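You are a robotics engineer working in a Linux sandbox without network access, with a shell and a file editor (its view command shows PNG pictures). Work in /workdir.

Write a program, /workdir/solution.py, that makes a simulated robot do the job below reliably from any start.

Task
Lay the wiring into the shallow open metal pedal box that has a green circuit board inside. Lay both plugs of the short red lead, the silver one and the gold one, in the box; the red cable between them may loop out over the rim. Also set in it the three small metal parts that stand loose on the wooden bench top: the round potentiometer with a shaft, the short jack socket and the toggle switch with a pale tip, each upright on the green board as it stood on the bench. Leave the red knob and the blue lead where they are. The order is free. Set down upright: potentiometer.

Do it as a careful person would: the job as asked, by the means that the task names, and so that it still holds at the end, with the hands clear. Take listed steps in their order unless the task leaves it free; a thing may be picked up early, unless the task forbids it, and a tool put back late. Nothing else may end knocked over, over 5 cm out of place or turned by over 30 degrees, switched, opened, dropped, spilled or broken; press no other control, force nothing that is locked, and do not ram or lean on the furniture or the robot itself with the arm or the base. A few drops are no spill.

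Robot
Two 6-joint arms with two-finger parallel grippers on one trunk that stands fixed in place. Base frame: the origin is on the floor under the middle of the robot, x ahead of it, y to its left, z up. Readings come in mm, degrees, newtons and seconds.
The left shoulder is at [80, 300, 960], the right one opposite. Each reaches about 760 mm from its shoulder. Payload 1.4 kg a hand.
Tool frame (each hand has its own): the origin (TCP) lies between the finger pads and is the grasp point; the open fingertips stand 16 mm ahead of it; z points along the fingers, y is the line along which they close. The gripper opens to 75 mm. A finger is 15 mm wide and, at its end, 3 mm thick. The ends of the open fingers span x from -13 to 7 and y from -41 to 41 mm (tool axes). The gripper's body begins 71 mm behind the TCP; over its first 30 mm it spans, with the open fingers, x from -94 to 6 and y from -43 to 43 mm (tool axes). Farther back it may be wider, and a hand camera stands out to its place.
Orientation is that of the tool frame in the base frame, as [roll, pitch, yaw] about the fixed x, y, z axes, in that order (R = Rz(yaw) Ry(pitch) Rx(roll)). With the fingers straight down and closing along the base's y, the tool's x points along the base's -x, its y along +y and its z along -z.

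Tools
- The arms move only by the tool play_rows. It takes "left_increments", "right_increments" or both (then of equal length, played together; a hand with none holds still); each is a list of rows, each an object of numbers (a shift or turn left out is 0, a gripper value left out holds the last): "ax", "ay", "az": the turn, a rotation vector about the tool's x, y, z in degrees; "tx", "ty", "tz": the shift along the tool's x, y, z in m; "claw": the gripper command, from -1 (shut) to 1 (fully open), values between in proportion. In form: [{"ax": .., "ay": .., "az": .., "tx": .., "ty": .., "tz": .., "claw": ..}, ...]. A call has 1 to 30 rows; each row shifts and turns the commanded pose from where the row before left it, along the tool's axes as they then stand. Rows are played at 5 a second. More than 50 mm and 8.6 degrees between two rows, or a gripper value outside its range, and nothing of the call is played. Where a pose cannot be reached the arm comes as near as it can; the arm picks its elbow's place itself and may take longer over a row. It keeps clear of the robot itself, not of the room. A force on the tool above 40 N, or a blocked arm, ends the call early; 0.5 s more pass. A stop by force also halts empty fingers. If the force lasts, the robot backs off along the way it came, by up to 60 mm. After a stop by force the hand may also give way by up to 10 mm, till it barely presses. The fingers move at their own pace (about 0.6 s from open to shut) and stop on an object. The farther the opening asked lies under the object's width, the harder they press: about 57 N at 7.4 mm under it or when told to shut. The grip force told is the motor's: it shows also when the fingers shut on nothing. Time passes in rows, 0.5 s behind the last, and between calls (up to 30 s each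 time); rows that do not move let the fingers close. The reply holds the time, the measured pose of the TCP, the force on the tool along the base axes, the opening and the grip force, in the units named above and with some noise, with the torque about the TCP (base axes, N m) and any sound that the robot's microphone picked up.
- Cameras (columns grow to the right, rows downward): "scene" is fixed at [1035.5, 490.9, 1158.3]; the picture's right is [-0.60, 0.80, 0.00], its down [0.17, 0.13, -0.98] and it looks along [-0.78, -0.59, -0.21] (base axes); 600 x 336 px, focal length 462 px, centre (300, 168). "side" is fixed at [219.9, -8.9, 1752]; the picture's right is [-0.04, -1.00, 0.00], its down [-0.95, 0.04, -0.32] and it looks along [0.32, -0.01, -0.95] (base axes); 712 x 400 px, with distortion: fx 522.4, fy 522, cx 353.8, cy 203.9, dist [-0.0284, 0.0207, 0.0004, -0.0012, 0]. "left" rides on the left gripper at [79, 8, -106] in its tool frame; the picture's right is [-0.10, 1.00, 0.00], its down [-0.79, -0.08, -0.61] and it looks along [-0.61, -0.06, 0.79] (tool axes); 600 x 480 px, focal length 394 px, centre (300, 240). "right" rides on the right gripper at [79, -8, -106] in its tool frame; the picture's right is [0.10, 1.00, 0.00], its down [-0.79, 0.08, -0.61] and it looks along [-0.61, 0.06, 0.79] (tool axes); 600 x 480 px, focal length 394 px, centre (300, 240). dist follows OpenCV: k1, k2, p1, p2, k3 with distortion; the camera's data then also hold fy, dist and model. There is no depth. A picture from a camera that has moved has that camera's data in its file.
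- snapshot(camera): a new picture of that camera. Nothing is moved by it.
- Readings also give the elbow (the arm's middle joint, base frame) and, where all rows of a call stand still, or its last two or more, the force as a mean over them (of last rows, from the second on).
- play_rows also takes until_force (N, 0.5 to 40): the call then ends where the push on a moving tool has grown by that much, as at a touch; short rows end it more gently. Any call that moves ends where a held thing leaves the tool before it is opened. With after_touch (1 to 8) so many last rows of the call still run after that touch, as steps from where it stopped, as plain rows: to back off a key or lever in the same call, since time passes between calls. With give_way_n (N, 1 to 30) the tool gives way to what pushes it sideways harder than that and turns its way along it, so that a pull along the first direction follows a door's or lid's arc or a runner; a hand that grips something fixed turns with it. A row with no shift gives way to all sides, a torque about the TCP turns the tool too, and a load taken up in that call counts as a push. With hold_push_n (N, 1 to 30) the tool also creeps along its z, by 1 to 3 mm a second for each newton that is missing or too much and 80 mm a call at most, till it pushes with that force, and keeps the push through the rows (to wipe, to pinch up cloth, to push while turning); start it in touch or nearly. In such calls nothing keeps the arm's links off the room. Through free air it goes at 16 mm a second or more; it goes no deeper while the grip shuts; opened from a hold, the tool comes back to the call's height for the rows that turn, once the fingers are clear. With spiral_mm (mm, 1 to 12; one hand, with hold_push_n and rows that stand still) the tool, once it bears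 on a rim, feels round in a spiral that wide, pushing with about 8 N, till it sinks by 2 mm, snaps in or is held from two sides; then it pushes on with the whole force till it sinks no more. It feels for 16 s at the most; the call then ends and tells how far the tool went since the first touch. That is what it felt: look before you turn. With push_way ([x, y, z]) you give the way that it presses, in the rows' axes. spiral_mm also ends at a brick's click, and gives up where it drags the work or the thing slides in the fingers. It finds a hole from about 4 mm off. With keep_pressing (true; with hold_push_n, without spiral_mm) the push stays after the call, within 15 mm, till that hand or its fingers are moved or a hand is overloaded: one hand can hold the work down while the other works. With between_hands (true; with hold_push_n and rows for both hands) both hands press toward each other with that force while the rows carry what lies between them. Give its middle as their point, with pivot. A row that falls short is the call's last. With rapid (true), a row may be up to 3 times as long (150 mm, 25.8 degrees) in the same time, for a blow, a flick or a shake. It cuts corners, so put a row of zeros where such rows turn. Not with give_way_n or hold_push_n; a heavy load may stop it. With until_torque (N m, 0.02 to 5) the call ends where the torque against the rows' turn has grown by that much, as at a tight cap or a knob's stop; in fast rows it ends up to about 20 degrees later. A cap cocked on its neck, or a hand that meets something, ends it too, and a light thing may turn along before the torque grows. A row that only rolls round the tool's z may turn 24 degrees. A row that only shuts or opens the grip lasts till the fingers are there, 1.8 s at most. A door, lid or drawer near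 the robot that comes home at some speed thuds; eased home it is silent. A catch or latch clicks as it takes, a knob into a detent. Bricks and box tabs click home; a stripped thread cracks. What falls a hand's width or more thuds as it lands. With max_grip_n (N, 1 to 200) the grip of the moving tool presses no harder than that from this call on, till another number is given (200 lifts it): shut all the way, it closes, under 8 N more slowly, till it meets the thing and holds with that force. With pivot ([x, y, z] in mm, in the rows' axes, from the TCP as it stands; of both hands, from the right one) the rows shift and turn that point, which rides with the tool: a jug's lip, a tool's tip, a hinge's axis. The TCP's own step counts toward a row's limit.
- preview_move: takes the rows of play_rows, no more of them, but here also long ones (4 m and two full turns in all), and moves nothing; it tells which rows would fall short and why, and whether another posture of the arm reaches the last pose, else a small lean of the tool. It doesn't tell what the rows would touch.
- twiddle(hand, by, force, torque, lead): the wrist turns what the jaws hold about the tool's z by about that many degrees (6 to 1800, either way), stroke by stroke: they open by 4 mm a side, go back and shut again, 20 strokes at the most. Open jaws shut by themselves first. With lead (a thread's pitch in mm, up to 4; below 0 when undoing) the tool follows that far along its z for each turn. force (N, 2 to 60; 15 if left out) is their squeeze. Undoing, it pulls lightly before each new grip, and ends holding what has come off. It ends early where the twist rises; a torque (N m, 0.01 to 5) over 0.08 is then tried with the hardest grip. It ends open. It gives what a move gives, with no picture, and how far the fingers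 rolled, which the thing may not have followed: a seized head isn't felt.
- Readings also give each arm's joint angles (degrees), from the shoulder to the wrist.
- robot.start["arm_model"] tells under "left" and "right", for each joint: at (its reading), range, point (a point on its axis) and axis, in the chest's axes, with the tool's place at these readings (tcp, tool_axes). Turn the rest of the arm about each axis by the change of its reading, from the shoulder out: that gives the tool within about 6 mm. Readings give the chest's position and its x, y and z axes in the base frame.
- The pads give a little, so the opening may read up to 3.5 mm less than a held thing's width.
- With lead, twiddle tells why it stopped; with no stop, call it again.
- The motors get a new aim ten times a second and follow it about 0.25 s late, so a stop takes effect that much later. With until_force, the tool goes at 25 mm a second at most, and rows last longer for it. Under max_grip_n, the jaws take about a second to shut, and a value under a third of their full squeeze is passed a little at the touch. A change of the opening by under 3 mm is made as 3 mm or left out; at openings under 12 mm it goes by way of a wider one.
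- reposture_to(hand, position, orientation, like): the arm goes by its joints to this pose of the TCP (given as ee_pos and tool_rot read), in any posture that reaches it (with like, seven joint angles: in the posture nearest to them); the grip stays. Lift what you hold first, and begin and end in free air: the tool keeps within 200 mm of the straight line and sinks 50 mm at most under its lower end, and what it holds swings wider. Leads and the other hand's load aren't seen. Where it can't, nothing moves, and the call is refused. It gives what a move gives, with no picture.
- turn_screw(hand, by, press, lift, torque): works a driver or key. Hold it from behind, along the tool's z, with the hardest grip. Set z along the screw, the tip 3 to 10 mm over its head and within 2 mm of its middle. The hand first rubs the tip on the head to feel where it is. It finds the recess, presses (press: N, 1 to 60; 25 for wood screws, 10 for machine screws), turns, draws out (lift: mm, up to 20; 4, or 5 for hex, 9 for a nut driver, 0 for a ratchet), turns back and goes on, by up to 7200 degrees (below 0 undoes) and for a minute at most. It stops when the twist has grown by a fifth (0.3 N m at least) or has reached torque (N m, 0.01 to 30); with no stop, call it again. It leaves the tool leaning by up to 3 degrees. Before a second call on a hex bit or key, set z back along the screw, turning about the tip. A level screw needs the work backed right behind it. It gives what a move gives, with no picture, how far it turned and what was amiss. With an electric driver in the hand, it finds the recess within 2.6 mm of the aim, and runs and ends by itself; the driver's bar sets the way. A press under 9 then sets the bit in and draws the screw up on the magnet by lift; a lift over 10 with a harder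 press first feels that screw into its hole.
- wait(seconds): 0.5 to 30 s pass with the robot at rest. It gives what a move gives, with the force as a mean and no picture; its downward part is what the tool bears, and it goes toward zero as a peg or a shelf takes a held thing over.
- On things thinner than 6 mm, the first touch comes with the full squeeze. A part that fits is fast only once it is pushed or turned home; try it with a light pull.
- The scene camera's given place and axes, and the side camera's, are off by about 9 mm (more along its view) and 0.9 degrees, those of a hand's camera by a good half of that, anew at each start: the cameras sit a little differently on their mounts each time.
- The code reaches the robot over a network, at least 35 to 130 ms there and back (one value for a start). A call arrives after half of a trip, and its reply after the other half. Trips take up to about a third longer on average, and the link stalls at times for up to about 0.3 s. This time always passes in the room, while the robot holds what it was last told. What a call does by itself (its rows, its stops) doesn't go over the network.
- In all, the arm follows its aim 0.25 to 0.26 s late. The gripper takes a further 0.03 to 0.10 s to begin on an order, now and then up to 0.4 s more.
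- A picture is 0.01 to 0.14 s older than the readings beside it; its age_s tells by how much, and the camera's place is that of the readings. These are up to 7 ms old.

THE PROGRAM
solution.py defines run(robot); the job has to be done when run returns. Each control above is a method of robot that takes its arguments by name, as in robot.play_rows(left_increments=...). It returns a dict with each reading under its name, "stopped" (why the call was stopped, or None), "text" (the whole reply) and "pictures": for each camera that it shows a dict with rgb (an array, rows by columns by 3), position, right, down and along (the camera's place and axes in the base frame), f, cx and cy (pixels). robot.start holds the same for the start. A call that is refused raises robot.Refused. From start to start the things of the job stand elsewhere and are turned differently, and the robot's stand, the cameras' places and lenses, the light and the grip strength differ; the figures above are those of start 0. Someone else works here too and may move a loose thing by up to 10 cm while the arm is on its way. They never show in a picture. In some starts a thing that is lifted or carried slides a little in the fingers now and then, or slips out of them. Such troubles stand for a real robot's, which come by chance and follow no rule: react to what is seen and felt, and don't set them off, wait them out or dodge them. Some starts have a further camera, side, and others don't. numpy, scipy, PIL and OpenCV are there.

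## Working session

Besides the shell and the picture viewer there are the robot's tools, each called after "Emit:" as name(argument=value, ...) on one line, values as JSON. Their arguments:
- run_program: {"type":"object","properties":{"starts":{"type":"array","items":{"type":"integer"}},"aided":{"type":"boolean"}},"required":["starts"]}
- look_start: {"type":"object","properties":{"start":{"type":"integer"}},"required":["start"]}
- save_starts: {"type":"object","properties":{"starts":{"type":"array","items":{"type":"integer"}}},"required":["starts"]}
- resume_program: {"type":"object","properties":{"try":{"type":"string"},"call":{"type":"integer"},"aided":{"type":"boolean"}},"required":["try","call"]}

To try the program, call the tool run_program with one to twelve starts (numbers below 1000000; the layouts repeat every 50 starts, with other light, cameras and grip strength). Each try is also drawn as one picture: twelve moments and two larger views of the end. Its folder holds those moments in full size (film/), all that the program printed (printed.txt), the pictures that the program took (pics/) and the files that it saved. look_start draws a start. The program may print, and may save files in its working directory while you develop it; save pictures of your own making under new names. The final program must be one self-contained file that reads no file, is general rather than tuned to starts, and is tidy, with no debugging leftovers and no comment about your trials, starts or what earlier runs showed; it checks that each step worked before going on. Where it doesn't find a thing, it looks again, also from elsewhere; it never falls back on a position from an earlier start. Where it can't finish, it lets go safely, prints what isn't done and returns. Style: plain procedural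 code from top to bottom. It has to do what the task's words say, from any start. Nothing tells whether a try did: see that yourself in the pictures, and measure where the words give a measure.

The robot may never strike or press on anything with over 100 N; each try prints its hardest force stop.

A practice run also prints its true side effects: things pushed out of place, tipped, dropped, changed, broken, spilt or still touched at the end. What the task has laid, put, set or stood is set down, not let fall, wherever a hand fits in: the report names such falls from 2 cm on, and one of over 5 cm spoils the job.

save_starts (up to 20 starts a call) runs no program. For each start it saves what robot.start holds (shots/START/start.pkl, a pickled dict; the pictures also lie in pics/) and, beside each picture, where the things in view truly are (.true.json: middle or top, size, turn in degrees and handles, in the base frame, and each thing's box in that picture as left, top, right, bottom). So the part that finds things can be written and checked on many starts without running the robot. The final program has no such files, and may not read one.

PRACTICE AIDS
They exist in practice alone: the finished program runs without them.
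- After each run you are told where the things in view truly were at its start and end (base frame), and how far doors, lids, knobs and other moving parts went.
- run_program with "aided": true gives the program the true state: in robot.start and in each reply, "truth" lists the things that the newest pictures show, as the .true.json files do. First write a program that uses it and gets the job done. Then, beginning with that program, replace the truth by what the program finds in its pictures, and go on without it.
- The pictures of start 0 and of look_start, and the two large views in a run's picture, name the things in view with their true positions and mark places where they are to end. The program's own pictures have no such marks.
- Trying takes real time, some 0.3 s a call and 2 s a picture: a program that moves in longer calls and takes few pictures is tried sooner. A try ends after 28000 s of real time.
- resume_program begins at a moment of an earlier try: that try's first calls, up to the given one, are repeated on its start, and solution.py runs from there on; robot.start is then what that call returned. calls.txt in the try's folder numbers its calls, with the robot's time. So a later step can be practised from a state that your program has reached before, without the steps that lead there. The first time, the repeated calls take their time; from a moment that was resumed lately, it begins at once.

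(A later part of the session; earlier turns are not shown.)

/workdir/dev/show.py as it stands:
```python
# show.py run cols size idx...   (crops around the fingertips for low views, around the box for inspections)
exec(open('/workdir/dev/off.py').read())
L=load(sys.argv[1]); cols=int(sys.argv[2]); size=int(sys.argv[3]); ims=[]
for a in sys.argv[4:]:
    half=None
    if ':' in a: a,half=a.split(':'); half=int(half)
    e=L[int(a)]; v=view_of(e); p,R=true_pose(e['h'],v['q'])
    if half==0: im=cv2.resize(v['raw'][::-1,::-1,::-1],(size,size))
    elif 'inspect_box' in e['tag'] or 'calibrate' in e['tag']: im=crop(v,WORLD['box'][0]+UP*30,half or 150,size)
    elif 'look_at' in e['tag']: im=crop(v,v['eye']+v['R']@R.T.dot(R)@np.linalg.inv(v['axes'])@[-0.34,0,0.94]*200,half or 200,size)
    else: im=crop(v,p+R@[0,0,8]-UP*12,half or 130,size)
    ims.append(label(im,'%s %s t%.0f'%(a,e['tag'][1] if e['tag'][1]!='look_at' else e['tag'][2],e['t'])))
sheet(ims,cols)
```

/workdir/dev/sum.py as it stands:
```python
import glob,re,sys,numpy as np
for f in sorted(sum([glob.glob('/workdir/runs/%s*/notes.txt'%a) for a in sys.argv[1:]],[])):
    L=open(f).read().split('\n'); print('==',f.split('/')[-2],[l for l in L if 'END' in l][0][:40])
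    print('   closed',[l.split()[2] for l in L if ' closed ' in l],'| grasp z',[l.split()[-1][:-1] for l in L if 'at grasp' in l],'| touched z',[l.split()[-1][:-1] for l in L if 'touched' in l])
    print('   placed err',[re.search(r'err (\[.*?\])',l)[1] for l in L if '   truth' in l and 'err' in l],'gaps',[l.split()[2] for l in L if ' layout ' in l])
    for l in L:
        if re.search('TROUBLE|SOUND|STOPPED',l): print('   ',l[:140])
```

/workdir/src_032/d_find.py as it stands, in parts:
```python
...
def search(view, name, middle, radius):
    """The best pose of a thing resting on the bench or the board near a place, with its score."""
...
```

Emit:
run_program(starts=[55,72,73,74,76,77], aided=true)

```text
start 55: the program ran to its end; ended at 361 s after 232 calls; force stops 0; side effects: none; picture: runs/033_start55/film.png
truly, at the start (base frame, mm): red lead silver plug middle [513.0, -185.0, 867.0], turned -90.0 degrees; open pedal chassis middle [628.0, -53.0, 880.0], turned 88.0 degrees; red lead gold plug middle [513.0, -245.0, 867.0], turned 90.0 degrees; potentiometer middle [538.0, 127.0, 875.0], turned -26.0 degrees; spare jack middle [631.0, 74.0, 868.0], turned 29.0 degrees; spare toggle middle [483.0, 114.0, 880.0], turned 146.0 degrees; blue lead silver plug middle [513.0, -325.0, 867.0], turned -90.0 degrees; spare knob middle [520.0, 230.0, 867.0], turned 90.0 degrees; blue lead gold plug middle [513.0, -385.0, 867.0], turned 90.0 degrees; blue lead middle [625.0, -349.0, 864.0]; red lead middle [625.0, -209.0, 864.0]; rechargeable battery middle [550.0, -505.0, 889.0], turned -90.0 degrees; rechargeable battery middle [550.0, -535.0, 889.0], turned -90.0 degrees; battery holder middle [550.0, -550.0, 871.0], turned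 -90.0 degrees; rechargeable battery middle [550.0, -565.0, 889.0], turned -90.0 degrees; rechargeable battery middle [550.0, -595.0, 889.0], turned -90.0 degrees
truly, at the end (base frame, mm): red lead silver plug middle [625.0, -61.0, 896.0], turned 90.0 degrees; open pedal chassis middle [628.0, -53.0, 880.0], turned 88.0 degrees; red lead gold plug middle [619.0, -96.0, 896.0], turned 69.0 degrees; potentiometer middle [627.0, -30.0, 903.0], turned -40.0 degrees; spare jack middle [600.0, -41.0, 896.0], turned 1.0 degrees; spare toggle middle [598.0, -13.0, 908.0], turned 128.0 degrees; blue lead gold plug middle [513.0, -385.0, 867.0], turned 90.0 degrees; blue lead silver plug middle [513.0, -325.0, 867.0], turned -90.0 degrees; spare knob middle [520.0, 230.0, 867.0], turned 90.0 degrees; rechargeable battery middle [550.0, -505.0, 889.0], turned -90.0 degrees; rechargeable battery middle [550.0, -535.0, 889.0], turned -90.0 degrees; battery holder middle [550.0, -550.0, 871.0], turned -90.0 degrees; rechargeable battery middle [550.0, -565.0, 889.0], turned -90.0 degrees; rechargeable battery middle [550.0, -595.0, 889.0], turned -90.0 degrees; blue lead middle [625.0, -349.0, 864.0]; guitar pickup middle [540.0, -720.0, 869.0], turned -100.0 degrees
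truly, parts that move: tuner power switch turns from -12 (shut) to 12 (open) degrees: -12 at the start, -12 to -12 on the way, -12 at the end; guitar volume knob turns from 0 (shut) to 300 (open) degrees: 300 at the start, 300 to 300 on the way, 300 at the end; battery tester contact arm turns from 0 (shut) to 110 (open) degrees: -0 at the start, -0 to -0 on the way, -0 at the end
Trouble: the fingers got no proper hold of the jack
The jack is in the box.
The potentiometer is in the box.
The toggle is in the box.
The silver plug is in the box.
The gold plug is in the box.

start 72: the program ran to its end; ended at 305 s after 189 calls; force stops 0; side effects: none; picture: runs/033_start72/film.png
truly, at the start (base frame, mm): red lead silver plug middle [413.0, -135.0, 867.0], turned -90.0 degrees; open pedal chassis middle [423.0, -33.0, 880.0], turned 94.0 degrees; red lead gold plug middle [413.0, -195.0, 867.0], turned 90.0 degrees; potentiometer middle [395.0, 65.0, 875.0], turned 45.0 degrees; spare jack middle [371.0, 236.0, 868.0], turned -149.0 degrees; spare toggle middle [549.0, 182.0, 880.0], turned -88.0 degrees; spare knob middle [420.0, 280.0, 867.0], turned 90.0 degrees; blue lead silver plug middle [413.0, -275.0, 867.0], turned -90.0 degrees; blue lead gold plug middle [413.0, -335.0, 867.0], turned 90.0 degrees; rechargeable battery middle [450.0, -455.0, 889.0], turned -90.0 degrees; blue lead middle [525.0, -299.0, 864.0]; rechargeable battery middle [450.0, -485.0, 889.0], turned -90.0 degrees; battery holder middle [450.0, -500.0, 871.0], turned -90.0 degrees; rechargeable battery middle [450.0, -515.0, 889.0], turned -90.0 degrees; red lead middle [525.0, -159.0, 864.0]; rechargeable battery middle [450.0, -545.0, 889.0], turned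 -90.0 degrees
truly, at the end (base frame, mm): red lead silver plug middle [417.0, -38.0, 896.0], turned 78.0 degrees; open pedal chassis middle [423.0, -33.0, 880.0], turned 94.0 degrees; red lead gold plug middle [409.0, -64.0, 895.0], turned 60.0 degrees; potentiometer middle [423.0, 2.0, 903.0], turned 39.0 degrees; spare jack middle [449.0, -19.0, 896.0], turned 179.0 degrees; spare toggle middle [393.0, 5.0, 908.0], turned -106.0 degrees; blue lead gold plug middle [413.0, -335.0, 867.0], turned 90.0 degrees; spare knob middle [420.0, 280.0, 867.0], turned 90.0 degrees; rechargeable battery middle [450.0, -455.0, 889.0], turned -90.0 degrees; blue lead silver plug middle [413.0, -275.0, 867.0], turned -90.0 degrees; rechargeable battery middle [450.0, -485.0, 889.0], turned -90.0 degrees; rechargeable battery middle [450.0, -515.0, 889.0], turned -90.0 degrees; battery holder middle [450.0, -500.0, 871.0], turned -90.0 degrees; rechargeable battery middle [450.0, -545.0, 889.0], turned -90.0 degrees; blue lead middle [525.0, -299.0, 864.0]; guitar pickup middle [440.0, -670.0, 869.0], turned -100.0 degrees
truly, parts that move: tuner power switch turns from -12 (shut) to 12 (open) degrees: -12 at the start, -12 to -12 on the way, -12 at the end
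The jack is in the box.
The potentiometer is in the box.
The toggle is in the box.
The silver plug is in the box.
The gold plug is in the box.

start 73: the program ran to its end; ended at 355 s after 228 calls; force stops 0; side effects: none; picture: runs/033_start73/film.png
truly, at the start (base frame, mm): red lead silver plug middle [463.0, -185.0, 867.0], turned -90.0 degrees; open pedal chassis middle [479.0, -10.0, 880.0], turned 6.0 degrees; red lead gold plug middle [463.0, -245.0, 867.0], turned 90.0 degrees; potentiometer middle [575.0, 194.0, 875.0], turned 177.0 degrees; spare jack middle [581.0, 67.0, 868.0], turned -7.0 degrees; spare toggle middle [462.0, 69.0, 880.0], turned 146.0 degrees; blue lead silver plug middle [463.0, -325.0, 867.0], turned -90.0 degrees; spare knob middle [470.0, 230.0, 867.0], turned 90.0 degrees; blue lead gold plug middle [463.0, -385.0, 867.0], turned 90.0 degrees; blue lead middle [575.0, -349.0, 864.0]; red lead middle [575.0, -209.0, 864.0]; rechargeable battery middle [500.0, -505.0, 889.0], turned -90.0 degrees; rechargeable battery middle [500.0, -535.0, 889.0], turned -90.0 degrees; battery holder middle [500.0, -550.0, 871.0], turned -90.0 degrees; rechargeable battery middle [500.0, -565.0, 889.0], turned -90.0 degrees; rechargeable battery middle [500.0, -595.0, 889.0], turned -90.0 degrees
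truly, at the end (base frame, mm): red lead silver plug middle [466.0, -2.0, 895.0], turned 140.0 degrees; open pedal chassis middle [479.0, -10.0, 880.0], turned 6.0 degrees; red lead gold plug middle [470.0, -34.0, 895.0], turned 122.0 degrees; potentiometer middle [435.0, -12.0, 903.0], turned 136.0 degrees; spare jack middle [435.0, 13.0, 896.0], turned -35.0 degrees; spare toggle middle [458.0, 13.0, 908.0], turned 135.0 degrees; blue lead gold plug middle [463.0, -385.0, 867.0], turned 90.0 degrees; blue lead silver plug middle [463.0, -325.0, 867.0], turned -90.0 degrees; spare knob middle [470.0, 230.0, 867.0], turned 90.0 degrees; rechargeable battery middle [500.0, -505.0, 889.0], turned -90.0 degrees; rechargeable battery middle [500.0, -535.0, 889.0], turned -90.0 degrees; battery holder middle [500.0, -550.0, 871.0], turned -90.0 degrees; rechargeable battery middle [500.0, -565.0, 889.0], turned -90.0 degrees; blue lead middle [575.0, -349.0, 864.0]; rechargeable battery middle [500.0, -595.0, 889.0], turned -90.0 degrees; red lead middle [554.0, 50.0, 889.0]
truly, parts that move: tuner power switch turns from -12 (shut) to 12 (open) degrees: -12 at the start, -12 to -12 on the way, -12 at the end; battery tester contact arm turns from 0 (shut) to 110 (open) degrees: -0 at the start, -0 to -0 on the way, -0 at the end
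The jack is in the box.
The potentiometer is in the box.
The toggle is in the box.
The silver plug is in the box.
The gold plug is in the box.

start 74: the program ran to its end; ended at 309 s after 202 calls; force stops 0; side effects: none; picture: runs/033_start74/film.png
truly, at the start (base frame, mm): red lead silver plug middle [463.0, -185.0, 867.0], turned -90.0 degrees; open pedal chassis middle [496.0, -67.0, 880.0], turned -146.0 degrees; red lead gold plug middle [463.0, -245.0, 867.0], turned 90.0 degrees; potentiometer middle [462.0, 62.0, 875.0], turned -116.0 degrees; spare jack middle [453.0, 160.0, 868.0], turned -11.0 degrees; spare toggle middle [510.0, 39.0, 880.0], turned -177.0 degrees; blue lead silver plug middle [463.0, -325.0, 867.0], turned -90.0 degrees; spare knob middle [470.0, 230.0, 867.0], turned 90.0 degrees; blue lead gold plug middle [463.0, -385.0, 867.0], turned 90.0 degrees; blue lead middle [575.0, -349.0, 864.0]; red lead middle [575.0, -209.0, 864.0]; rechargeable battery middle [500.0, -505.0, 889.0], turned -90.0 degrees; rechargeable battery middle [500.0, -535.0, 889.0], turned -90.0 degrees; battery holder middle [500.0, -550.0, 871.0], turned -90.0 degrees; rechargeable battery middle [500.0, -565.0, 889.0], turned -90.0 degrees; guitar lead silver plug middle [681.0, -157.0, 867.0], turned 151.0 degrees
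truly, at the end (base frame, mm): red lead silver plug middle [492.0, -74.0, 895.0], turned -100.0 degrees; open pedal chassis middle [496.0, -67.0, 880.0], turned -146.0 degrees; red lead gold plug middle [475.0, -87.0, 896.0], turned -102.0 degrees; potentiometer middle [488.0, -42.0, 903.0], turned -124.0 degrees; spare jack middle [537.0, -66.0, 896.0], turned -31.0 degrees; spare toggle middle [520.0, -43.0, 908.0], turned 162.0 degrees; blue lead gold plug middle [463.0, -385.0, 867.0], turned 90.0 degrees; blue lead silver plug middle [463.0, -325.0, 867.0], turned -90.0 degrees; spare knob middle [470.0, 230.0, 867.0], turned 90.0 degrees; rechargeable battery middle [500.0, -505.0, 889.0], turned -90.0 degrees; rechargeable battery middle [500.0, -535.0, 889.0], turned -90.0 degrees; battery holder middle [500.0, -550.0, 871.0], turned -90.0 degrees; rechargeable battery middle [500.0, -565.0, 889.0], turned -90.0 degrees; blue lead middle [575.0, -349.0, 864.0]; rechargeable battery middle [500.0, -595.0, 889.0], turned -90.0 degrees; red lead middle [588.0, -112.0, 889.0]
truly, parts that move: tuner power switch turns from -12 (shut) to 12 (open) degrees: -12 at the start, -12 to -12 on the way, -12 at the end
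The jack is in the box.
The potentiometer is in the box.
The toggle is in the box.
The silver plug is in the box.
The gold plug is in the box.

start 76: the program ran to its end; ended at 310 s after 197 calls; force stops 0; side effects: none; picture: runs/033_start76/film.png
truly, at the start (base frame, mm): red lead silver plug middle [463.0, -235.0, 867.0], turned -90.0 degrees; open pedal chassis middle [453.0, -54.0, 880.0], turned 178.0 degrees; red lead gold plug middle [463.0, -295.0, 867.0], turned 90.0 degrees; potentiometer middle [576.0, 107.0, 875.0], turned -173.0 degrees; spare jack middle [415.0, 154.0, 868.0], turned 134.0 degrees; spare toggle middle [576.0, -79.0, 880.0], turned -74.0 degrees; blue lead silver plug middle [463.0, -375.0, 867.0], turned -90.0 degrees; spare knob middle [470.0, 180.0, 867.0], turned 90.0 degrees; blue lead gold plug middle [463.0, -435.0, 867.0], turned 90.0 degrees; red lead middle [575.0, -259.0, 864.0]; blue lead middle [575.0, -399.0, 864.0]; rechargeable battery middle [500.0, -555.0, 889.0], turned -90.0 degrees; guitar lead silver plug middle [681.0, -207.0, 867.0], turned 151.0 degrees; rechargeable battery middle [500.0, -585.0, 889.0], turned -90.0 degrees; battery holder middle [500.0, -600.0, 871.0], turned -90.0 degrees; rechargeable battery middle [500.0, -615.0, 889.0], turned -90.0 degrees
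truly, at the end (base frame, mm): red lead silver plug middle [464.0, -56.0, 896.0], turned 118.0 degrees; open pedal chassis middle [453.0, -54.0, 880.0], turned 178.0 degrees; red lead gold plug middle [469.0, -79.0, 896.0], turned 99.0 degrees; potentiometer middle [441.0, -43.0, 903.0], turned 165.0 degrees; spare jack middle [463.0, -24.0, 896.0], turned 112.0 degrees; spare toggle middle [411.0, -57.0, 908.0], turned -67.0 degrees; blue lead silver plug middle [463.0, -375.0, 867.0], turned -90.0 degrees; blue lead gold plug middle [463.0, -435.0, 867.0], turned 90.0 degrees; spare knob middle [470.0, 180.0, 867.0], turned 90.0 degrees; rechargeable battery middle [500.0, -555.0, 889.0], turned -90.0 degrees; blue lead middle [575.0, -399.0, 864.0]; rechargeable battery middle [500.0, -585.0, 889.0], turned -90.0 degrees; battery holder middle [500.0, -600.0, 871.0], turned -90.0 degrees; rechargeable battery middle [500.0, -615.0, 889.0], turned -90.0 degrees; rechargeable battery middle [500.0, -645.0, 889.0], turned -90.0 degrees; guitar lead silver plug middle [681.0, -207.0, 867.0], turned 151.0 degrees
truly, parts that move: tuner power switch turns from -12 (shut) to 12 (open) degrees: -12 at the start, -12 to -12 on the way, -12 at the end; guitar volume knob turns from 0 (shut) to 300 (open) degrees: 300 at the start, 300 to 300 on the way, 300 at the end
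The jack is in the box.
The potentiometer is in the box.
The toggle is in the box.
The silver plug is in the box.
The gold plug is in the box.

start 77: the program ran to its end; ended at 364 s after 218 calls; force stops 0; side effects: none; picture: runs/033_start77/film.png
truly, at the start (base frame, mm): red lead silver plug middle [463.0, -135.0, 867.0], turned -90.0 degrees; open pedal chassis middle [522.0, -3.0, 880.0], turned -132.0 degrees; red lead gold plug middle [463.0, -195.0, 867.0], turned 90.0 degrees; potentiometer middle [546.0, 216.0, 875.0], turned 135.0 degrees; spare jack middle [593.0, 281.0, 868.0], turned 160.0 degrees; spare toggle middle [529.0, 124.0, 880.0], turned -140.0 degrees; spare knob middle [470.0, 280.0, 867.0], turned 90.0 degrees; blue lead silver plug middle [463.0, -275.0, 867.0], turned -90.0 degrees; blue lead gold plug middle [463.0, -335.0, 867.0], turned 90.0 degrees; blue lead middle [575.0, -299.0, 864.0]; battery holder middle [500.0, -500.0, 871.0], turned -90.0 degrees; red lead middle [575.0, -159.0, 864.0]; guitar lead silver plug middle [681.0, -107.0, 867.0], turned 151.0 degrees; top blue cabinet drawer middle [598.0, -300.0, 537.0], slid to 0.0 (shut 0.0, open 315.0); guitar lead middle [800.0, -293.0, 878.0]; polishing cloth middle [735.0, 560.0, 863.0], its own corners [[680.0, 626.0, 863.0], [690.0, 487.0, 863.0], [790.0, 494.0, 863.0], [780.0, 633.0, 863.0]], 100% lying open
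truly, at the end (base frame, mm): red lead silver plug middle [516.0, -4.0, 895.0], turned -91.0 degrees; open pedal chassis middle [522.0, -3.0, 880.0], turned -132.0 degrees; red lead gold plug middle [502.0, -30.0, 896.0], turned -93.0 degrees; potentiometer middle [511.0, 19.0, 903.0], turned 115.0 degrees; spare jack middle [541.0, 27.0, 896.0], turned 132.0 degrees; spare toggle middle [557.0, 10.0, 908.0], turned -148.0 degrees; blue lead gold plug middle [463.0, -335.0, 867.0], turned 90.0 degrees; spare knob middle [470.0, 280.0, 867.0], turned 90.0 degrees; blue lead silver plug middle [463.0, -275.0, 867.0], turned -90.0 degrees; rechargeable battery middle [500.0, -455.0, 889.0], turned -90.0 degrees; rechargeable battery middle [500.0, -485.0, 889.0], turned -90.0 degrees; rechargeable battery middle [500.0, -515.0, 889.0], turned -90.0 degrees; battery holder middle [500.0, -500.0, 871.0], turned -90.0 degrees; rechargeable battery middle [500.0, -545.0, 889.0], turned -90.0 degrees; blue lead middle [575.0, -299.0, 864.0]; guitar pickup middle [490.0, -670.0, 869.0], turned -100.0 degrees
truly, parts that move: top blue cabinet drawer slides from 0 (shut) to 315 (open) mm: 0 at the start, 0 to 0 on the way, 0 at the end; tuner power switch turns from -12 (shut) to 12 (open) degrees: -12 at the start, -12 to -12 on the way, -12 at the end; battery tester contact arm turns from 0 (shut) to 110 (open) degrees: -0 at the start, -0 to -0 on the way, -0 at the end; guitar volume knob turns from 0 (shut) to 300 (open) degrees: 300 at the start, 300 to 300 on the way, 300 at the end; guitar sixth string slides from 0 (shut) to 3 (open) mm: -0 at the start, -0 to -0 on the way, -0 at the end; guitar fifth string slides from 0 (shut) to 3 (open) mm: -0 at the start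, -0 to -0 on the way, -0 at the end; guitar tone knob turns from 0 (shut) to 300 (open) degrees: 300 at the start, 300 to 300 on the way, 300 at the end
The jack is in the box.
The potentiometer is in the box.
The toggle is in the box.
The silver plug is in the box.
The gold plug is in the box.
```

```bash
cd /workdir && python dev/sum.py 033; sed -n 1,40p runs/033_start55/notes.txt
```

```text
== 033_start55 [54] END 360.8 232 cpu 24.59 ['jack', 'p
   closed ['0.0', '7.7', '4.7', '6.5', '14.2', '13.7'] | grasp z ['0.3', '-0.2', '-0.3', '1.2', '0.1', '2.1'] | touched z ['-0.6', '0.3', '0.9', '1.6', '1.1']
   placed err ['[ 3.1 -1.  -0.5]', '[ 2.5 -1.1 -1.5]', '[ 5.3 -2.1 -2.5]', '[-3.4  0.4  0. ]', '[0.9 2.1 0. ]'] gaps ['1.9', '2.0', '1.9', '2.0', '1.8', '2.0']
    [18] TROUBLE the fingers got no proper hold of the jack
== 033_start72 [46] END 304.6 189 cpu 22.51 ['jack', 'p
   closed ['7.8', '4.7', '6.6', '13.7', '13.7'] | grasp z ['0.6', '-0.5', '-0.4', '1.5', '-0.4'] | touched z ['1.1', '0.2', '', '0.8', '0.7']
   placed err ['[-1.  -0.4 -0.5]', '[-0.2 -1.9 -0.5]', '[ 1.9 -2.2 -0.5]', '[1.4 0.9 0. ]', '[ 1.5 -0.9 -1. ]'] gaps ['5.2', '5.5', '5.6', '3.3', '3.8']
== 033_start73 [59] END 355.0 228 cpu 28.29 ['jack', 'p
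   closed ['7.8', '4.6', '7.0', '13.5', '13.2'] | grasp z ['0.8', '0.3', '-0.4', '-0.1', '4.7'] | touched z ['0.3', '0.7', '1.6', '0.4', '-0.9']
   placed err ['[ 2.1 -0.  -0.5]', '[ 2.  -2.7 -0.5]', '[ 0.8  1.  -1.5]', '[ 1.4 -1.3  0. ]', '[6.5 2.4 0. ]'] gaps ['5.0', '4.3', '4.1', '4.1', '4.7']
== 033_start74 [49] END 309.1 202 cpu 23.63 ['jack', 'p
   closed ['7.8', '4.8', '6.5', '13.9', '13.8'] | grasp z ['0.9', '1.2', '0.1', '0.7', '0.3'] | touched z ['1.4', '-0.4', '0.5', '1.5', '2.3']
   placed err ['[ 3.4 -1.6 -2.5]', '[ 2.4 -1.7 -0.5]', '[ 5.1 -2.3 -2.5]', '[-0.6 -3.1  0. ]', '[ 1.1 -1.7 -2. ]'] gaps ['6.6', '6.4', '5.9', '4.0', '3.4']
== 033_start76 [46] END 309.7 197 cpu 22.53 ['jack', 'p
   closed ['8.0', '4.5', '6.4', '14.1', '13.8'] | grasp z ['', '0.2', '0.6', '-0.3', '0.3'] | touched z ['0.2', '0.5', '0.8', '0.1', '2.4']
   placed err ['[ 3.4 -4.  -1.5]', '[ 1.2  1.6 -0.5]', '[ 5.1 -3.  -0.5]', '[ 1.4 -1.   0. ]', '[-1.1 -0.8 -2. ]'] gaps ['6.2', '3.0', '2.8', '2.0', '2.5']
== 033_start77 [55] END 363.5 218 cpu 27.08 ['potentiom
   closed ['8.2', '4.8', '6.5', '13.6', '13.6'] | grasp z ['0.8', '0.5', '0.2', '-0.9', '0.9'] | touched z ['0.7', '0.9', '0.9', '2.3', '1.3']
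   placed err ['[ 1.5 -0.7 -1.5]', '[ 0.5  0.  -0.5]', '[ 4.8 -1.6 -2.5]', '[-1.8 -3.   0. ]', '[0.1 0.6 0. ]'] gaps ['6.9', '6.8', '5.8', '4.0', '3.7']
[4] calibrated right 4 5 [-3.3 -3.7  7.6] [ 0.   0.  -0.1 -0.3 -1.1 -2.8  0.2  0.1  0.6  0.7  0.2  0.2  0.1] 0.83
[9] calibrated left 4 5 [-2.9 -0.6 -1. ] [ 1.8 -1.   0.3  2.2 -2.5  0.4  0.1  0.4  0.7  4.1 -0.2 -0.  -0.2] 1.22
[9] ===== jack 61.5 35
[10] survey [627.8 118.4 860. ] toggle [602.8  93.5 858.9] 0.11 | err [119.7 -22.2  -1.1] tilt 0 yaw 146.0
[10] survey [627.8 118.4 860. ] potentiometer None 0 
[10] survey [627.8 118.4 860. ] jack [625.9  81.7 860.3] 0.65 | err [-5.1  6.3  0.3] tilt 0 yaw 29.0
[11] locate jack 0 [626.4  77.5 859.9] [0. 0. 1.] 0.65 | err [-4.7  2.1 -0.1] tilt 0 yaw 29.0
[12] survey [420, 200, 860.0] toggle [477.8 117.4 859.4] 0.65 | err [-5.4  1.7 -0.6] tilt 0 yaw 146.0
[13] locate toggle 0 [478.5 114.4 858.2] [0. 0. 1.] 0.66 | err [-4.7 -1.3 -1.8] tilt 0 yaw 146.0
[13] survey [420, 200, 860.0] potentiometer None 0 
[14] survey [630, 200, 860.0] potentiometer None 0 
[15] survey [420, 20, 860.0] potentiometer [534.5 122.3 859.2] 0.54 | err [-3.6 -6.2 -0.8] tilt 0 yaw -26.0
[16] locate potentiometer 0 [536.3 130.3 858.1] [0. 0. 1.] 0.62 | err [-1.8  1.8 -1.9] tilt 0 yaw -26.0
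[16] layout 1.9 [602.4 -11.6 887.5] 0
[16] grasp jack tilt 46 46 az -25 w 31.5 lean 0 cost 0.16
[17] track jack [ 1.8  0.2 -0.8] 0.58 | err [-2.9  2.3 -0.9] tilt 0 yaw 29.0
[17] at grasp [0.3 0.3 0.3]
[18] track jack [ 0.   1.8 -1.5] 0.56 | err [-2.9  4.1 -2.4] tilt 0 yaw 29.0
[18] closed 0.0 [18.1  0.  22.3]
[18] opened 0.0
[18] TROUBLE the fingers got no proper hold of the jack
[19] box 67 True [-0.9  0.3 -0.3] [ 0.1 -0.1  0.1]
[19] ===== jack 117.3 73
[20] locate jack 0 [626.   81.1 860.4] [0. 0. 1.] 0.65 | err [-2.1  5.3  0.4] tilt 0 yaw 30.0
[20] layout 2.0 [602.  -40.2 887.5] 0
[20] grasp jack tilt 48 48 az 3 w 31.5 lean 0 cost 0.96
[21] track jack [ 0.  -0.4 -1.4] 0.71 | err [-2.  5. -1.] tilt 0 yaw 30.0
[21] at grasp [ 0.6  0.1 -0.2]
[22] track jack [ 1.1  1.8 -0.4] 0.63 | err [-0.9  6.8 -1.4] tilt 0 yaw 30.0
[22] closed 7.7 [14.6  0.  22.9]
[23] load jack 1 [ 0.8  0.7 -0.3] [-0.  0.  1.] 1 0.49 7.7 | err [ 0.8 -1.4  0. ] tilt 3 yaw -3.0
[23] box 51 True [-1.6  0.3  0.6] [ 0.1 -0.2 -0.1]
[23] release jack tilt 50 az -32 miss 2
[23] touched [-0.7 -0.3 -0.6]
[24] load jack 1 [ 0.  -0.3  0.1] [-0.  0.  1.] 1 0.43 7.7 | err [ 1.9 -2.  -0.5] tilt 0 yaw 1.0
[24]    truth | err [ 3.1 -1.  -0.5] tilt 0 yaw 1.0
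[24] opened 0.1
[25] box 58 True [2.8 2.6 1. ] [ 0.1 -0.2  0.4]
[25] inspect jack 0 [-1.9 -0.3  0.1] 0.67 | err [ 1.1 -1.2 -0.4] tilt 0 yaw 1.0
[25] ===== potentiometer 155.1 99
```

View /workdir/runs/033_start73/film.png

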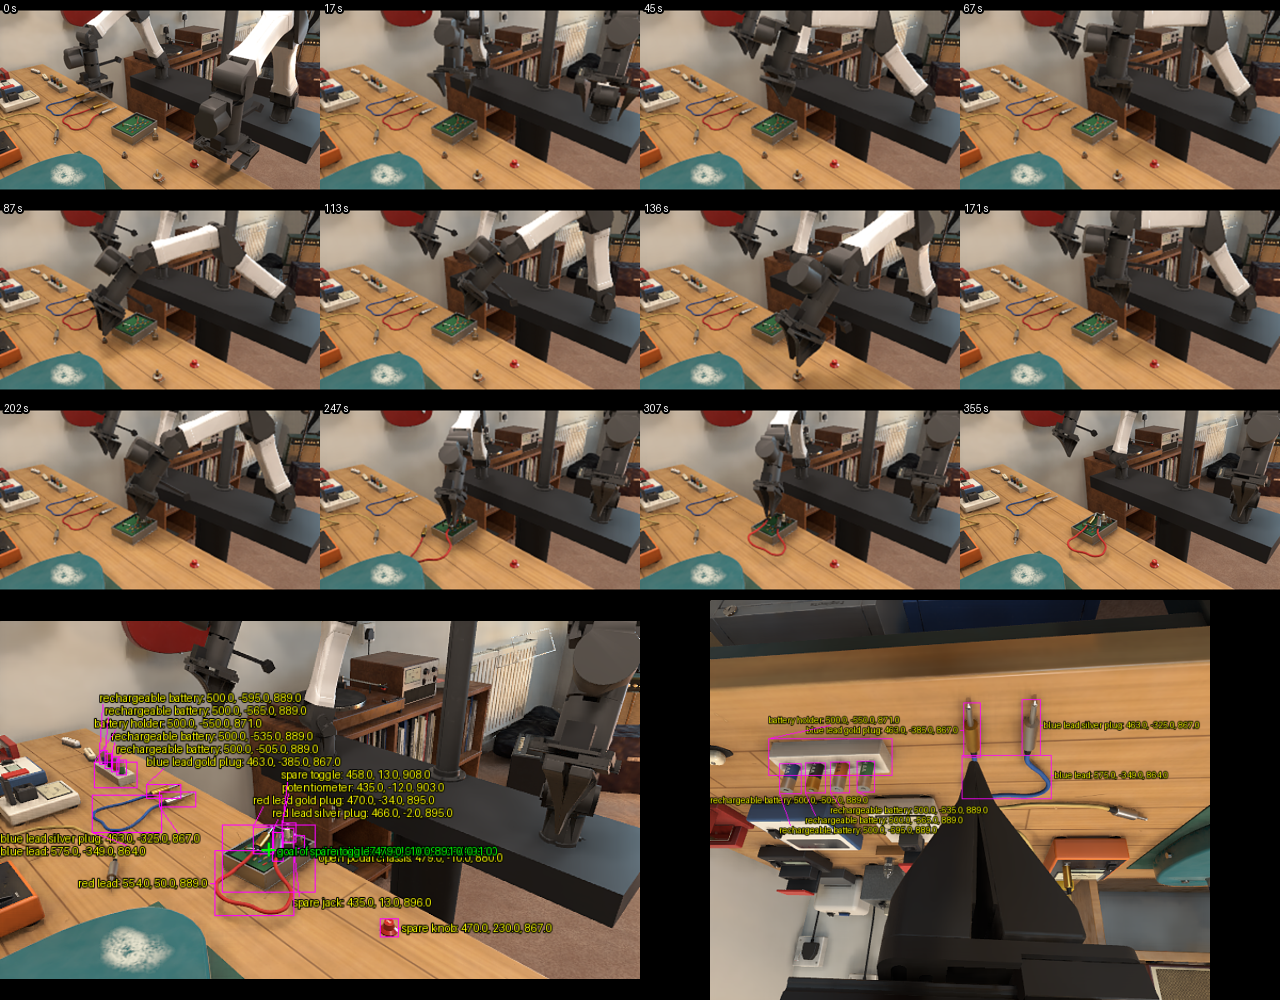

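```bash
cd /workdir && python dev/show.py 033_start55 3 560 17 18:80 20 21 22:80 23:80; cat dev/off.py
```

```text
# offline helpers: load the source and logs
import pickle,sys,cv2,numpy as np,glob,os
os.chdir('/workdir')
G=globals()
for f in sorted(glob.glob('src/[a-x]_*.py')): exec(compile(open(f).read(),f,'exec'),G)
np.set_printoptions(precision=1,suppress=True,linewidth=200)
def load(run): return pickle.load(open(glob.glob('runs/%s*/log.pkl'%run)[0] if not run.endswith('.pkl') else run,'rb'))
def view_of(e,final=None):
    h=e['h']; ARM[h]=dict(e['arm'])
    if final is not None:
        last=[x for x in final if x['h']==h][-1]['arm']; ARM[h]['errors']=last['errors']; ARM[h]['mount']=last['mount']
    pats=WORLD.get('patterns'); WORLD.clear(); WORLD.update((final[-1] if final else e)['world'])
    if pats: WORLD['patterns']=pats
    pic=dict(e['pic']); pic['rgb']=cv2.imdecode(pic['png'],1)
    v=make_view(h,pic); v['raw']=pic['rgb']; return v
def crop(v,centre,half,size=600,draw=None):
    """upright crop around a world point with polylines"""
    c=project(v,centre); s=size/(2*half)
    M=np.array([[-s,0,size/2+s*c[0]],[0,-s,size/2+s*c[1]]])
    im=cv2.warpAffine(v['raw'],M,(size,size),flags=cv2.INTER_CUBIC)[...,::-1].copy()
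    for pts,col in draw or []:
        px=project(v,np.asarray(pts,float))@M[:,:2].T+M[:,2]
        if len(px)==1: cv2.circle(im,tuple(np.round(px[0]).astype(int)),2,col,-1)
        else: cv2.polylines(im,[np.round(px*16).astype(np.int32)],False,col,1,cv2.LINE_AA,4)
    return im
def sheet(ims,cols,name='m.png'):
    ims=list(ims)
    while len(ims)%cols: ims.append(ims[0]*0)
    cv2.imwrite('/workdir/'+name,np.vstack([np.hstack(ims[i:i+cols]) for i in range(0,len(ims),cols)]))
def label(im,t,row=0):
    cv2.putText(im,t,(4,14+14*row),0,.42,(0,255,255),1); return im
def rect(p,R,hx,hy,z): return [p+R@[a*hx,b*hy,z] for a,b in((1,1),(1,-1),(-1,-1),(-1,1),(1,1))]
```

View /workdir/m.png

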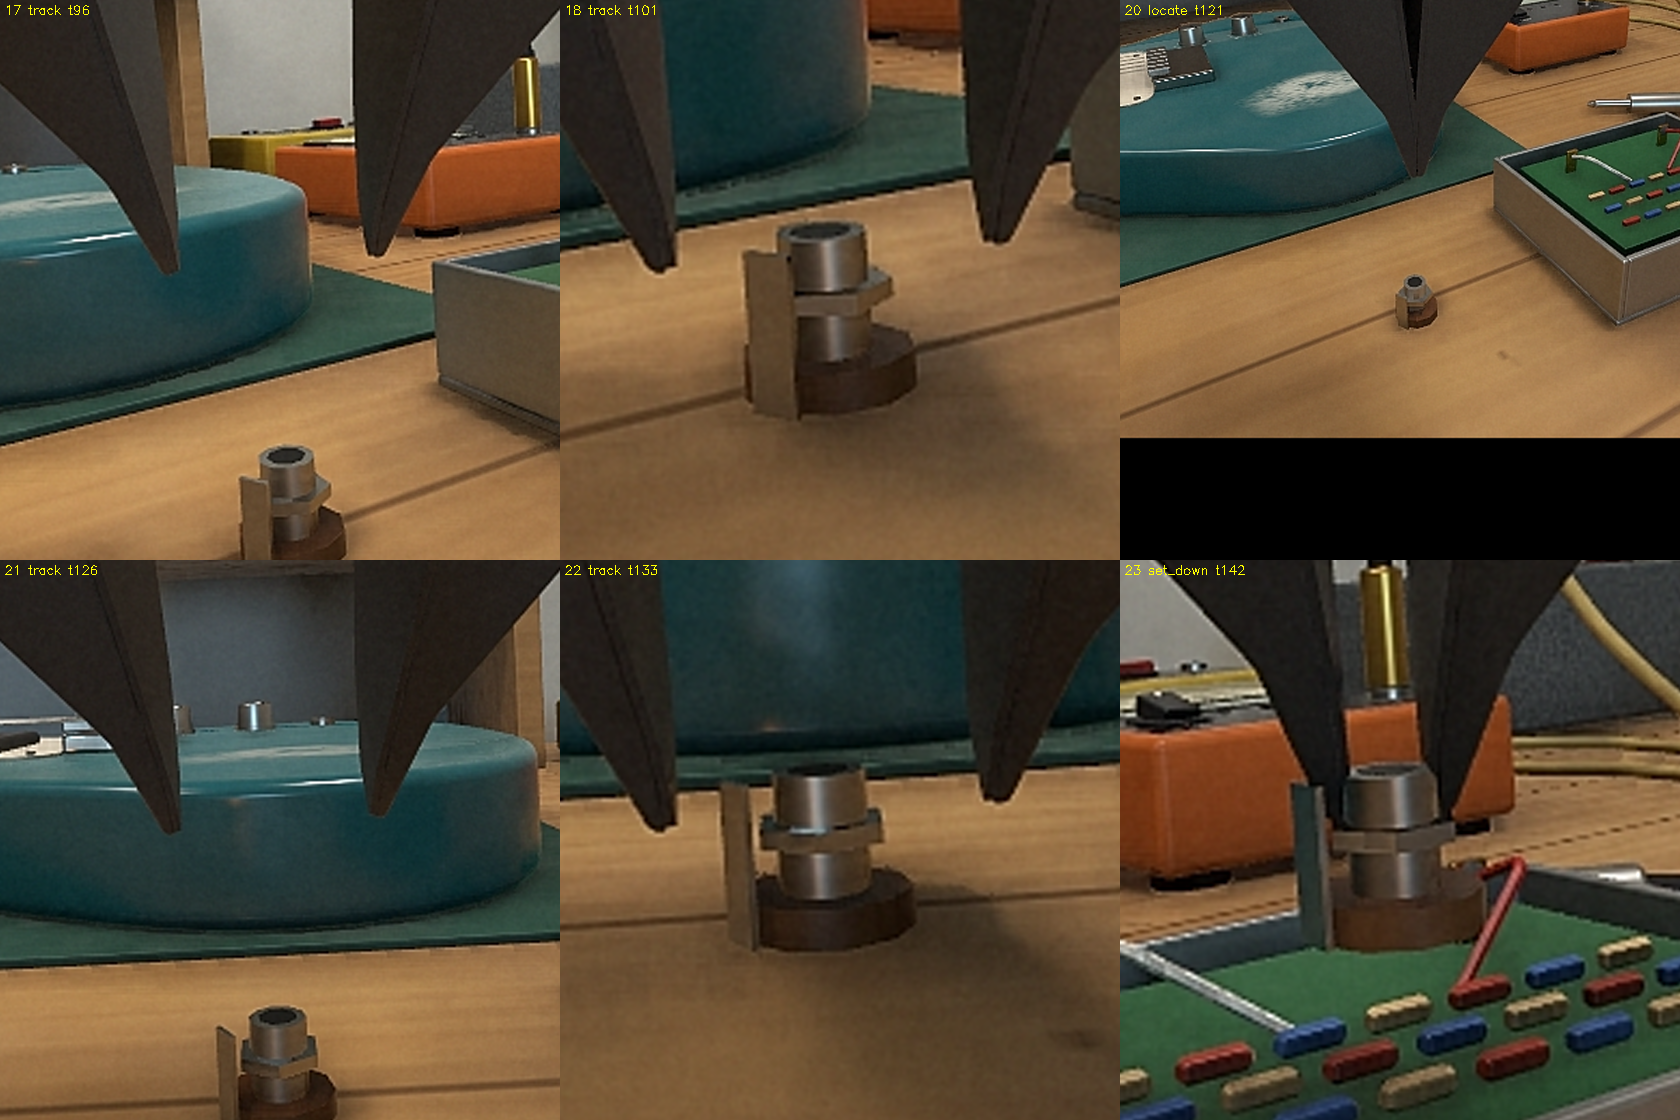

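```bash
cd /workdir && python - <<'P'
import re,glob,numpy as np
rows=[]
for f in sorted(glob.glob('runs/0[23]*/notes.txt')):
    L=open(f).read().split('\n')
    for i,l in enumerate(L):
        if ' closed ' in l:
            prev=L[i-1]
            m=re.search(r'track (\w+( plug)?) \[(.*?)\]',prev)
            if not m: continue
            name=m.group(1)
            w=float(l.split()[2]); o=np.array(re.search(r'\[([^\]]*)\]$',l).group(1).split(),float)
            tilt=[x for x in L[:i] if ' grasp '+name in x][-1].split('tilt ')[1].split()[1]
            nxt=[x for x in L[i:i+8] if ' load '+name in x]
            ld=re.search(r'1 \[(.*?)\] \[.*?\] (\d+) ([\d.]+)',nxt[0]).groups() if nxt else None
            rows.append((name,f.split('/')[1],w,o,float(tilt),m.group(3),ld))
for name,g in (('jack',15.5),):
    out=[]
    for r in rows:
        if r[0]==name:
            t=np.radians(r[4]); ax=np.array([-np.sin(t),0,-np.cos(t)]); gp=r[3]+g*ax
            out.append((round(gp[0],1),round(gp[2],1),r[2],r[4],r[1],r[5],r[6]))
    out.sort()
    print(len(out))
    for o in out[:4]+out[-22:]: print(o)
    print([o for o in out if o[2]<5])
P
```

```text
59
(np.float64(-3.7), np.float64(12.0), 16.0, 42.0, '022_start54', ' 1.6 -1.3 -0.8', None)
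(np.float64(-3.4), np.float64(11.4), 0.0, 44.0, '022_start54', ' 0.2 -1.  -0.5', None)
(np.float64(-3.3), np.float64(13.0), 8.0, 42.0, '022_start54', ' 1.8 -0.6 -0.9', (' 1.9  1.2 -0.4', '2', '0.37'))
(np.float64(-2.6), np.float64(11.6), 8.0, 36.0, '022_start53', '-0.3 -2.1 -0.4', ('-0.2 -0.9 -0. ', '1', '0.53'))
(np.float64(3.6), np.float64(13.4), 7.9, 42.0, '023_start60', ' 0.5  0.1 -0.3', (' 0.1 -0.7 -0.4', '1', '0.57'))
(np.float64(3.8), np.float64(12.7), 7.8, 38.0, '027_start79', '-0.1 -1.  -0.8', ('0.6 0.3 0.5', '1', '0.64'))
(np.float64(4.0), np.float64(12.6), 7.8, 48.0, '027_start225', '-0.   0.  -0.2', (' 0.6 -1.2 -1.3', '1', '0.43'))
(np.float64(4.0), np.float64(15.7), 7.7, 36.0, '026_start64', ' 1.3  0.2 -0.9', ('1.2 0.4 0. ', '2', '0.54'))
(np.float64(4.4), np.float64(12.4), 7.7, 50.0, '024_start125', '-0.7  0.5 -0.3', (' 0.3 -1.6  0.8', '0', '0.34'))
(np.float64(4.4), np.float64(14.8), 8.1, 46.0, '023_start30', ' 0.3 -1.6 -0.4', ('-0.3  1.4  1.6', '2', '0.22'))
(np.float64(4.5), np.float64(10.9), 7.8, 50.0, '027_start109', '-0.5  0.9  0.5', ('-0.   0.6  0.3', '2', '0.33'))
(np.float64(4.5), np.float64(12.7), 7.8, 36.0, '024_start58', ' 0.1 -1.1 -1.6', ('-0.5  0.1  0.8', '1', '0.61'))
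(np.float64(4.5), np.float64(13.4), 7.7, 44.0, '028_start166', ' 1.9 -1.1 -0.3', ('-0.   0.5 -0.2', '1', '0.6'))
(np.float64(4.6), np.float64(12.4), 7.8, 40.0, '024_start63', ' 0.8  0.7 -0.5', (' 0.1  0.6 -0.1', '2', '0.57'))
(np.float64(4.9), np.float64(13.7), 7.8, 36.0, '023_start58', '-0.  -0.1 -0.6', (' 0.4 -0.2  1.2', '1', '0.63'))
(np.float64(5.0), np.float64(11.7), 7.8, 48.0, '026_start66', '-0.3 -1.6 -0.1', (' 0.3  0.3 -0.4', '2', '0.34'))
(np.float64(5.0), np.float64(13.9), 7.8, 32.0, '033_start72', ' 0.4 -1.5 -0.7', (' 0.4 -0.4  0.6', '0', '0.66'))
(np.float64(5.2), np.float64(12.9), 7.8, 48.0, '026_start175', '-0.7 -1.6 -1.1', (' 1.4 -0.2  0.7', '1', '0.3'))
(np.float64(5.2), np.float64(15.2), 8.0, 44.0, '024_start104', ' 1.9 -1.3 -0.9', ('-0.8  0.6  0.5', '2', '0.52'))
(np.float64(5.3), np.float64(15.3), 7.7, 46.0, '023_start59', ' 1.2 -0.6 -1.2', (' 0.7 -1.4 -0.8', '0', '0.65'))
(np.float64(5.4), np.float64(13.1), 7.6, 46.0, '027_start110', ' 0.6  0.1 -0.8', (' 0.2 -0.4 -0.4', '1', '0.54'))
(np.float64(5.6), np.float64(13.6), 8.0, 44.0, '023_start54', '-0.4 -0.2 -1. ', ('1.5 1.2 1.1', '3', '0.53'))
(np.float64(5.7), np.float64(12.5), 7.6, 40.0, '032_start70', '-0.7 -0.9 -1.3', (' 0.9 -0.6 -0.4', '2', '0.61'))
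(np.float64(6.1), np.float64(11.5), 7.7, 48.0, '026_start111', '-0.1 -1.9 -0.9', (' 1.5 -0.  -0.7', '1', '0.36'))
(np.float64(7.0), np.float64(11.5), 0.0, 46.0, '033_start55', ' 0.   1.8 -1.5', None)
(np.float64(11.0), np.float64(12.7), 0.0, 48.0, '024_start61', '-1.5 -1.8 -0.7', None)
[(np.float64(-3.4), np.float64(11.4), 0.0, 44.0, '022_start54', ' 0.2 -1.  -0.5', None), (np.float64(-2.3), np.float64(10.7), 0.0, 44.0, '022_start30', '-1.1 -3.  -0.2', None), (np.float64(7.0), np.float64(11.5), 0.0, 46.0, '033_start55', ' 0.   1.8 -1.5', None), (np.float64(11.0), np.float64(12.7), 0.0, 48.0, '024_start61', '-1.5 -1.8 -0.7', None)]
```

```bash
cd /workdir && grep -h "Trouble" runs/*/printed.txt | sed 's/(.*//' | sort | uniq -c | sort -rn; grep -l "not in the fingers\|left the tool\|leaves" runs/*/printed.txt; ls -d runs/0[23]* | wc -l; grep -h SOUND runs/*/notes.txt | sed 's/^\[[0-9]*\]//' | cut -c1-150 | sort | uniq -c | sort -rn | head; grep -H STOPPED runs/0[23]*/notes.txt | cut -c1-220 | head -20
```

```text
     29 Trouble: injected drop
     16 Trouble: the potentiometer is not to be found
     16 Trouble: the fingers do not get down to the gold plug
     13 Trouble: the fingers got no proper hold of the jack
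      8 Trouble: the jack is not to be found
      5 Trouble: the toggle is not to be found
      4 Trouble: the right arm was stopped 
      4 Trouble: the fingers got no proper hold of the toggle
      3     raise Trouble
      2 Trouble: the right arm is held up
      2 Trouble: the left arm was stopped 
      2 Trouble: the box is no longer where it was
      2 <run_path>.Trouble: the right fingertips do not show clearly
      1 Trouble: the left hand cannot look at [ 651. -357.  870.]
      1 Trouble: the left hand cannot look at [ 650. -358.  870.]
      1 Trouble: the left hand cannot look at [ 648. -355.  870.]
      1 Trouble: the left hand cannot look at [ 630. -354.  870.]
      1 Trouble: the fingers got no proper hold of the silver plug
      1 Trouble: the fingers got no proper hold of the potentiometer
      1 Trouble: the fingers do not get down to the silver plug
      1 Trouble: something is in the way of the toggle
      1 <run_path>.Trouble: the left arm was stopped 
runs/014_start3/printed.txt
runs/016_start13/printed.txt
54
```

```bash
cd /workdir && grep -H "Trouble" runs/0[123]*/printed.txt | cut -c1-200 | uniq -c | head -70; cat dev/fault.py
```

```text
      1 runs/014_start5/printed.txt:    raise Trouble(f"the {hand} fingertips do not show clearly")
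      1 runs/014_start5/printed.txt:<run_path>.Trouble: the right fingertips do not show clearly
      1 runs/016_start13/printed.txt:Trouble: the left arm was stopped (stopped in row 3 (left hand): the held thing left the tool; the commanded pose is now the measured one)
      1 runs/016_start13/printed.txt:Trouble: the left arm was stopped (stopped in row 2 (left hand): the held thing left the tool; the commanded pose is now the measured one)
      1 runs/017_start16/printed.txt:Trouble: the box is no longer where it was
      1 runs/017_start9/printed.txt:Trouble: the fingers got no proper hold of the potentiometer
      1 runs/018_start20/printed.txt:Trouble: the fingers got no proper hold of the jack
      2 runs/019_start25/printed.txt:Trouble: injected drop
      4 runs/019_start25/printed.txt:Trouble: the potentiometer is not to be found
      1 runs/019_start25/printed.txt:Trouble: injected drop
      1 runs/019_start25/printed.txt:Trouble: something is in the way of the toggle
      2 runs/019_start25/printed.txt:Trouble: injected drop
      5 runs/019_start26/printed.txt:Trouble: injected drop
      2 runs/019_start27/printed.txt:Trouble: injected drop
      4 runs/019_start27/printed.txt:Trouble: the potentiometer is not to be found
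      1 runs/019_start27/printed.txt:Trouble: injected drop
      1 runs/019_start27/printed.txt:Trouble: the left hand cannot look at [ 648. -355.  870.]
      1 runs/019_start27/printed.txt:Trouble: the left hand cannot look at [ 650. -358.  870.]
      1 runs/019_start27/printed.txt:Trouble: the left hand cannot look at [ 651. -357.  870.]
      1 runs/019_start27/printed.txt:Trouble: the left hand cannot look at [ 630. -354.  870.]
      2 runs/019_start27/printed.txt:Trouble: injected drop
      1 runs/019_start29/printed.txt:Trouble: injected drop
      4 runs/019_start29/printed.txt:Trouble: the jack is not to be found
      3 runs/019_start29/printed.txt:Trouble: injected drop
      3 runs/019_start29/printed.txt:Trouble: the fingers do not get down to the gold plug
      1 runs/019_start29/printed.txt:Trouble: injected drop
      2 runs/019_start50/printed.txt:Trouble: injected drop
      4 runs/019_start50/printed.txt:Trouble: the potentiometer is not to be found
      3 runs/019_start50/printed.txt:Trouble: injected drop
      3 runs/019_start52/printed.txt:Trouble: injected drop
      4 runs/019_start52/printed.txt:Trouble: the toggle is not to be found
      1 runs/019_start52/printed.txt:Trouble: injected drop
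      1 runs/019_start52/printed.txt:Trouble: the fingers got no proper hold of the silver plug
      1 runs/019_start52/printed.txt:Trouble: the fingers do not get down to the silver plug
      2 runs/019_start52/printed.txt:Trouble: the fingers do not get down to the gold plug
      2 runs/019_start52/printed.txt:Trouble: the right arm was stopped (None)
      2 runs/019_start52/printed.txt:Trouble: the fingers do not get down to the gold plug
      2 runs/020_start30/printed.txt:Trouble: the fingers got no proper hold of the jack
      1 runs/020_start30/printed.txt:Trouble: the jack is not to be found
      4 runs/022_start30/printed.txt:Trouble: the fingers got no proper hold of the jack
      3 runs/022_start54/printed.txt:Trouble: the fingers got no proper hold of the jack
      1 runs/022_start75/printed.txt:Trouble: the toggle is not to be found
      3 runs/022_start75/printed.txt:Trouble: the fingers got no proper hold of the toggle
      1 runs/023_start58/printed.txt:Trouble: the fingers got no proper hold of the jack
      1 runs/023_start58/printed.txt:Trouble: the fingers got no proper hold of the toggle
      1 runs/023_start75/printed.txt:Trouble: the box is no longer where it was
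      1 runs/024_start61/printed.txt:Trouble: the fingers got no proper hold of the jack
      2 runs/026_start65/printed.txt:Trouble: the right arm was stopped (None)
      2 runs/026_start65/printed.txt:Trouble: the fingers do not get down to the gold plug
      1 runs/027_start116/printed.txt:Trouble: the fingers do not get down to the gold plug
      2 runs/027_start79/printed.txt:Trouble: the fingers do not get down to the gold plug
      3 runs/028_start129/printed.txt:Trouble: the fingers do not get down to the gold plug
      2 runs/028_start71/printed.txt:Trouble: the right arm is held up
      3 runs/028_start71/printed.txt:Trouble: the jack is not to be found
      4 runs/028_start71/printed.txt:Trouble: the potentiometer is not to be found
      1 runs/032_start70/printed.txt:Trouble: the fingers do not get down to the gold plug
      1 runs/033_start55/printed.txt:Trouble: the fingers got no proper hold of the jack

# ---- dev fault injection: drop each thing once while it is carried
DROPPED=set(); _play2=play
def play(robot,hand,poses,width=None,**o):
    load=ARM[hand]['load']
    who=[sys._getframe(i).f_code.co_name for i in (1,2,3)]
    if load and load[0] not in DROPPED and who[1:]==['travel','set_down']:
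        DROPPED.add(load[0]); rng=np.random.default_rng(int(abs(ARM[hand]['read'][0]).sum()*100))
        k=int(rng.integers(1,len(poses)+1)); _play2(robot,hand,poses[:k])
        p,R=true_pose(hand); note('DROP',load[0],k,len(poses),p+R@load[1],over_box(p+R@load[1]))
        set_fingers(robot,hand,ARM[hand]['width']+10)
        _play2(robot,hand,[(ARM[hand]['command'][0]+UP*12,ARM[hand]['command'][1])]*2); set_fingers(robot,hand,0)
        look(robot,hand); note('   fell',[(t['centre'],t.get('tilt')) for t in robot.truth if t['name']==NAMES[load[0]]])
        raise Trouble('injected drop')
    return _play2(robot,hand,poses,width,**o)
```

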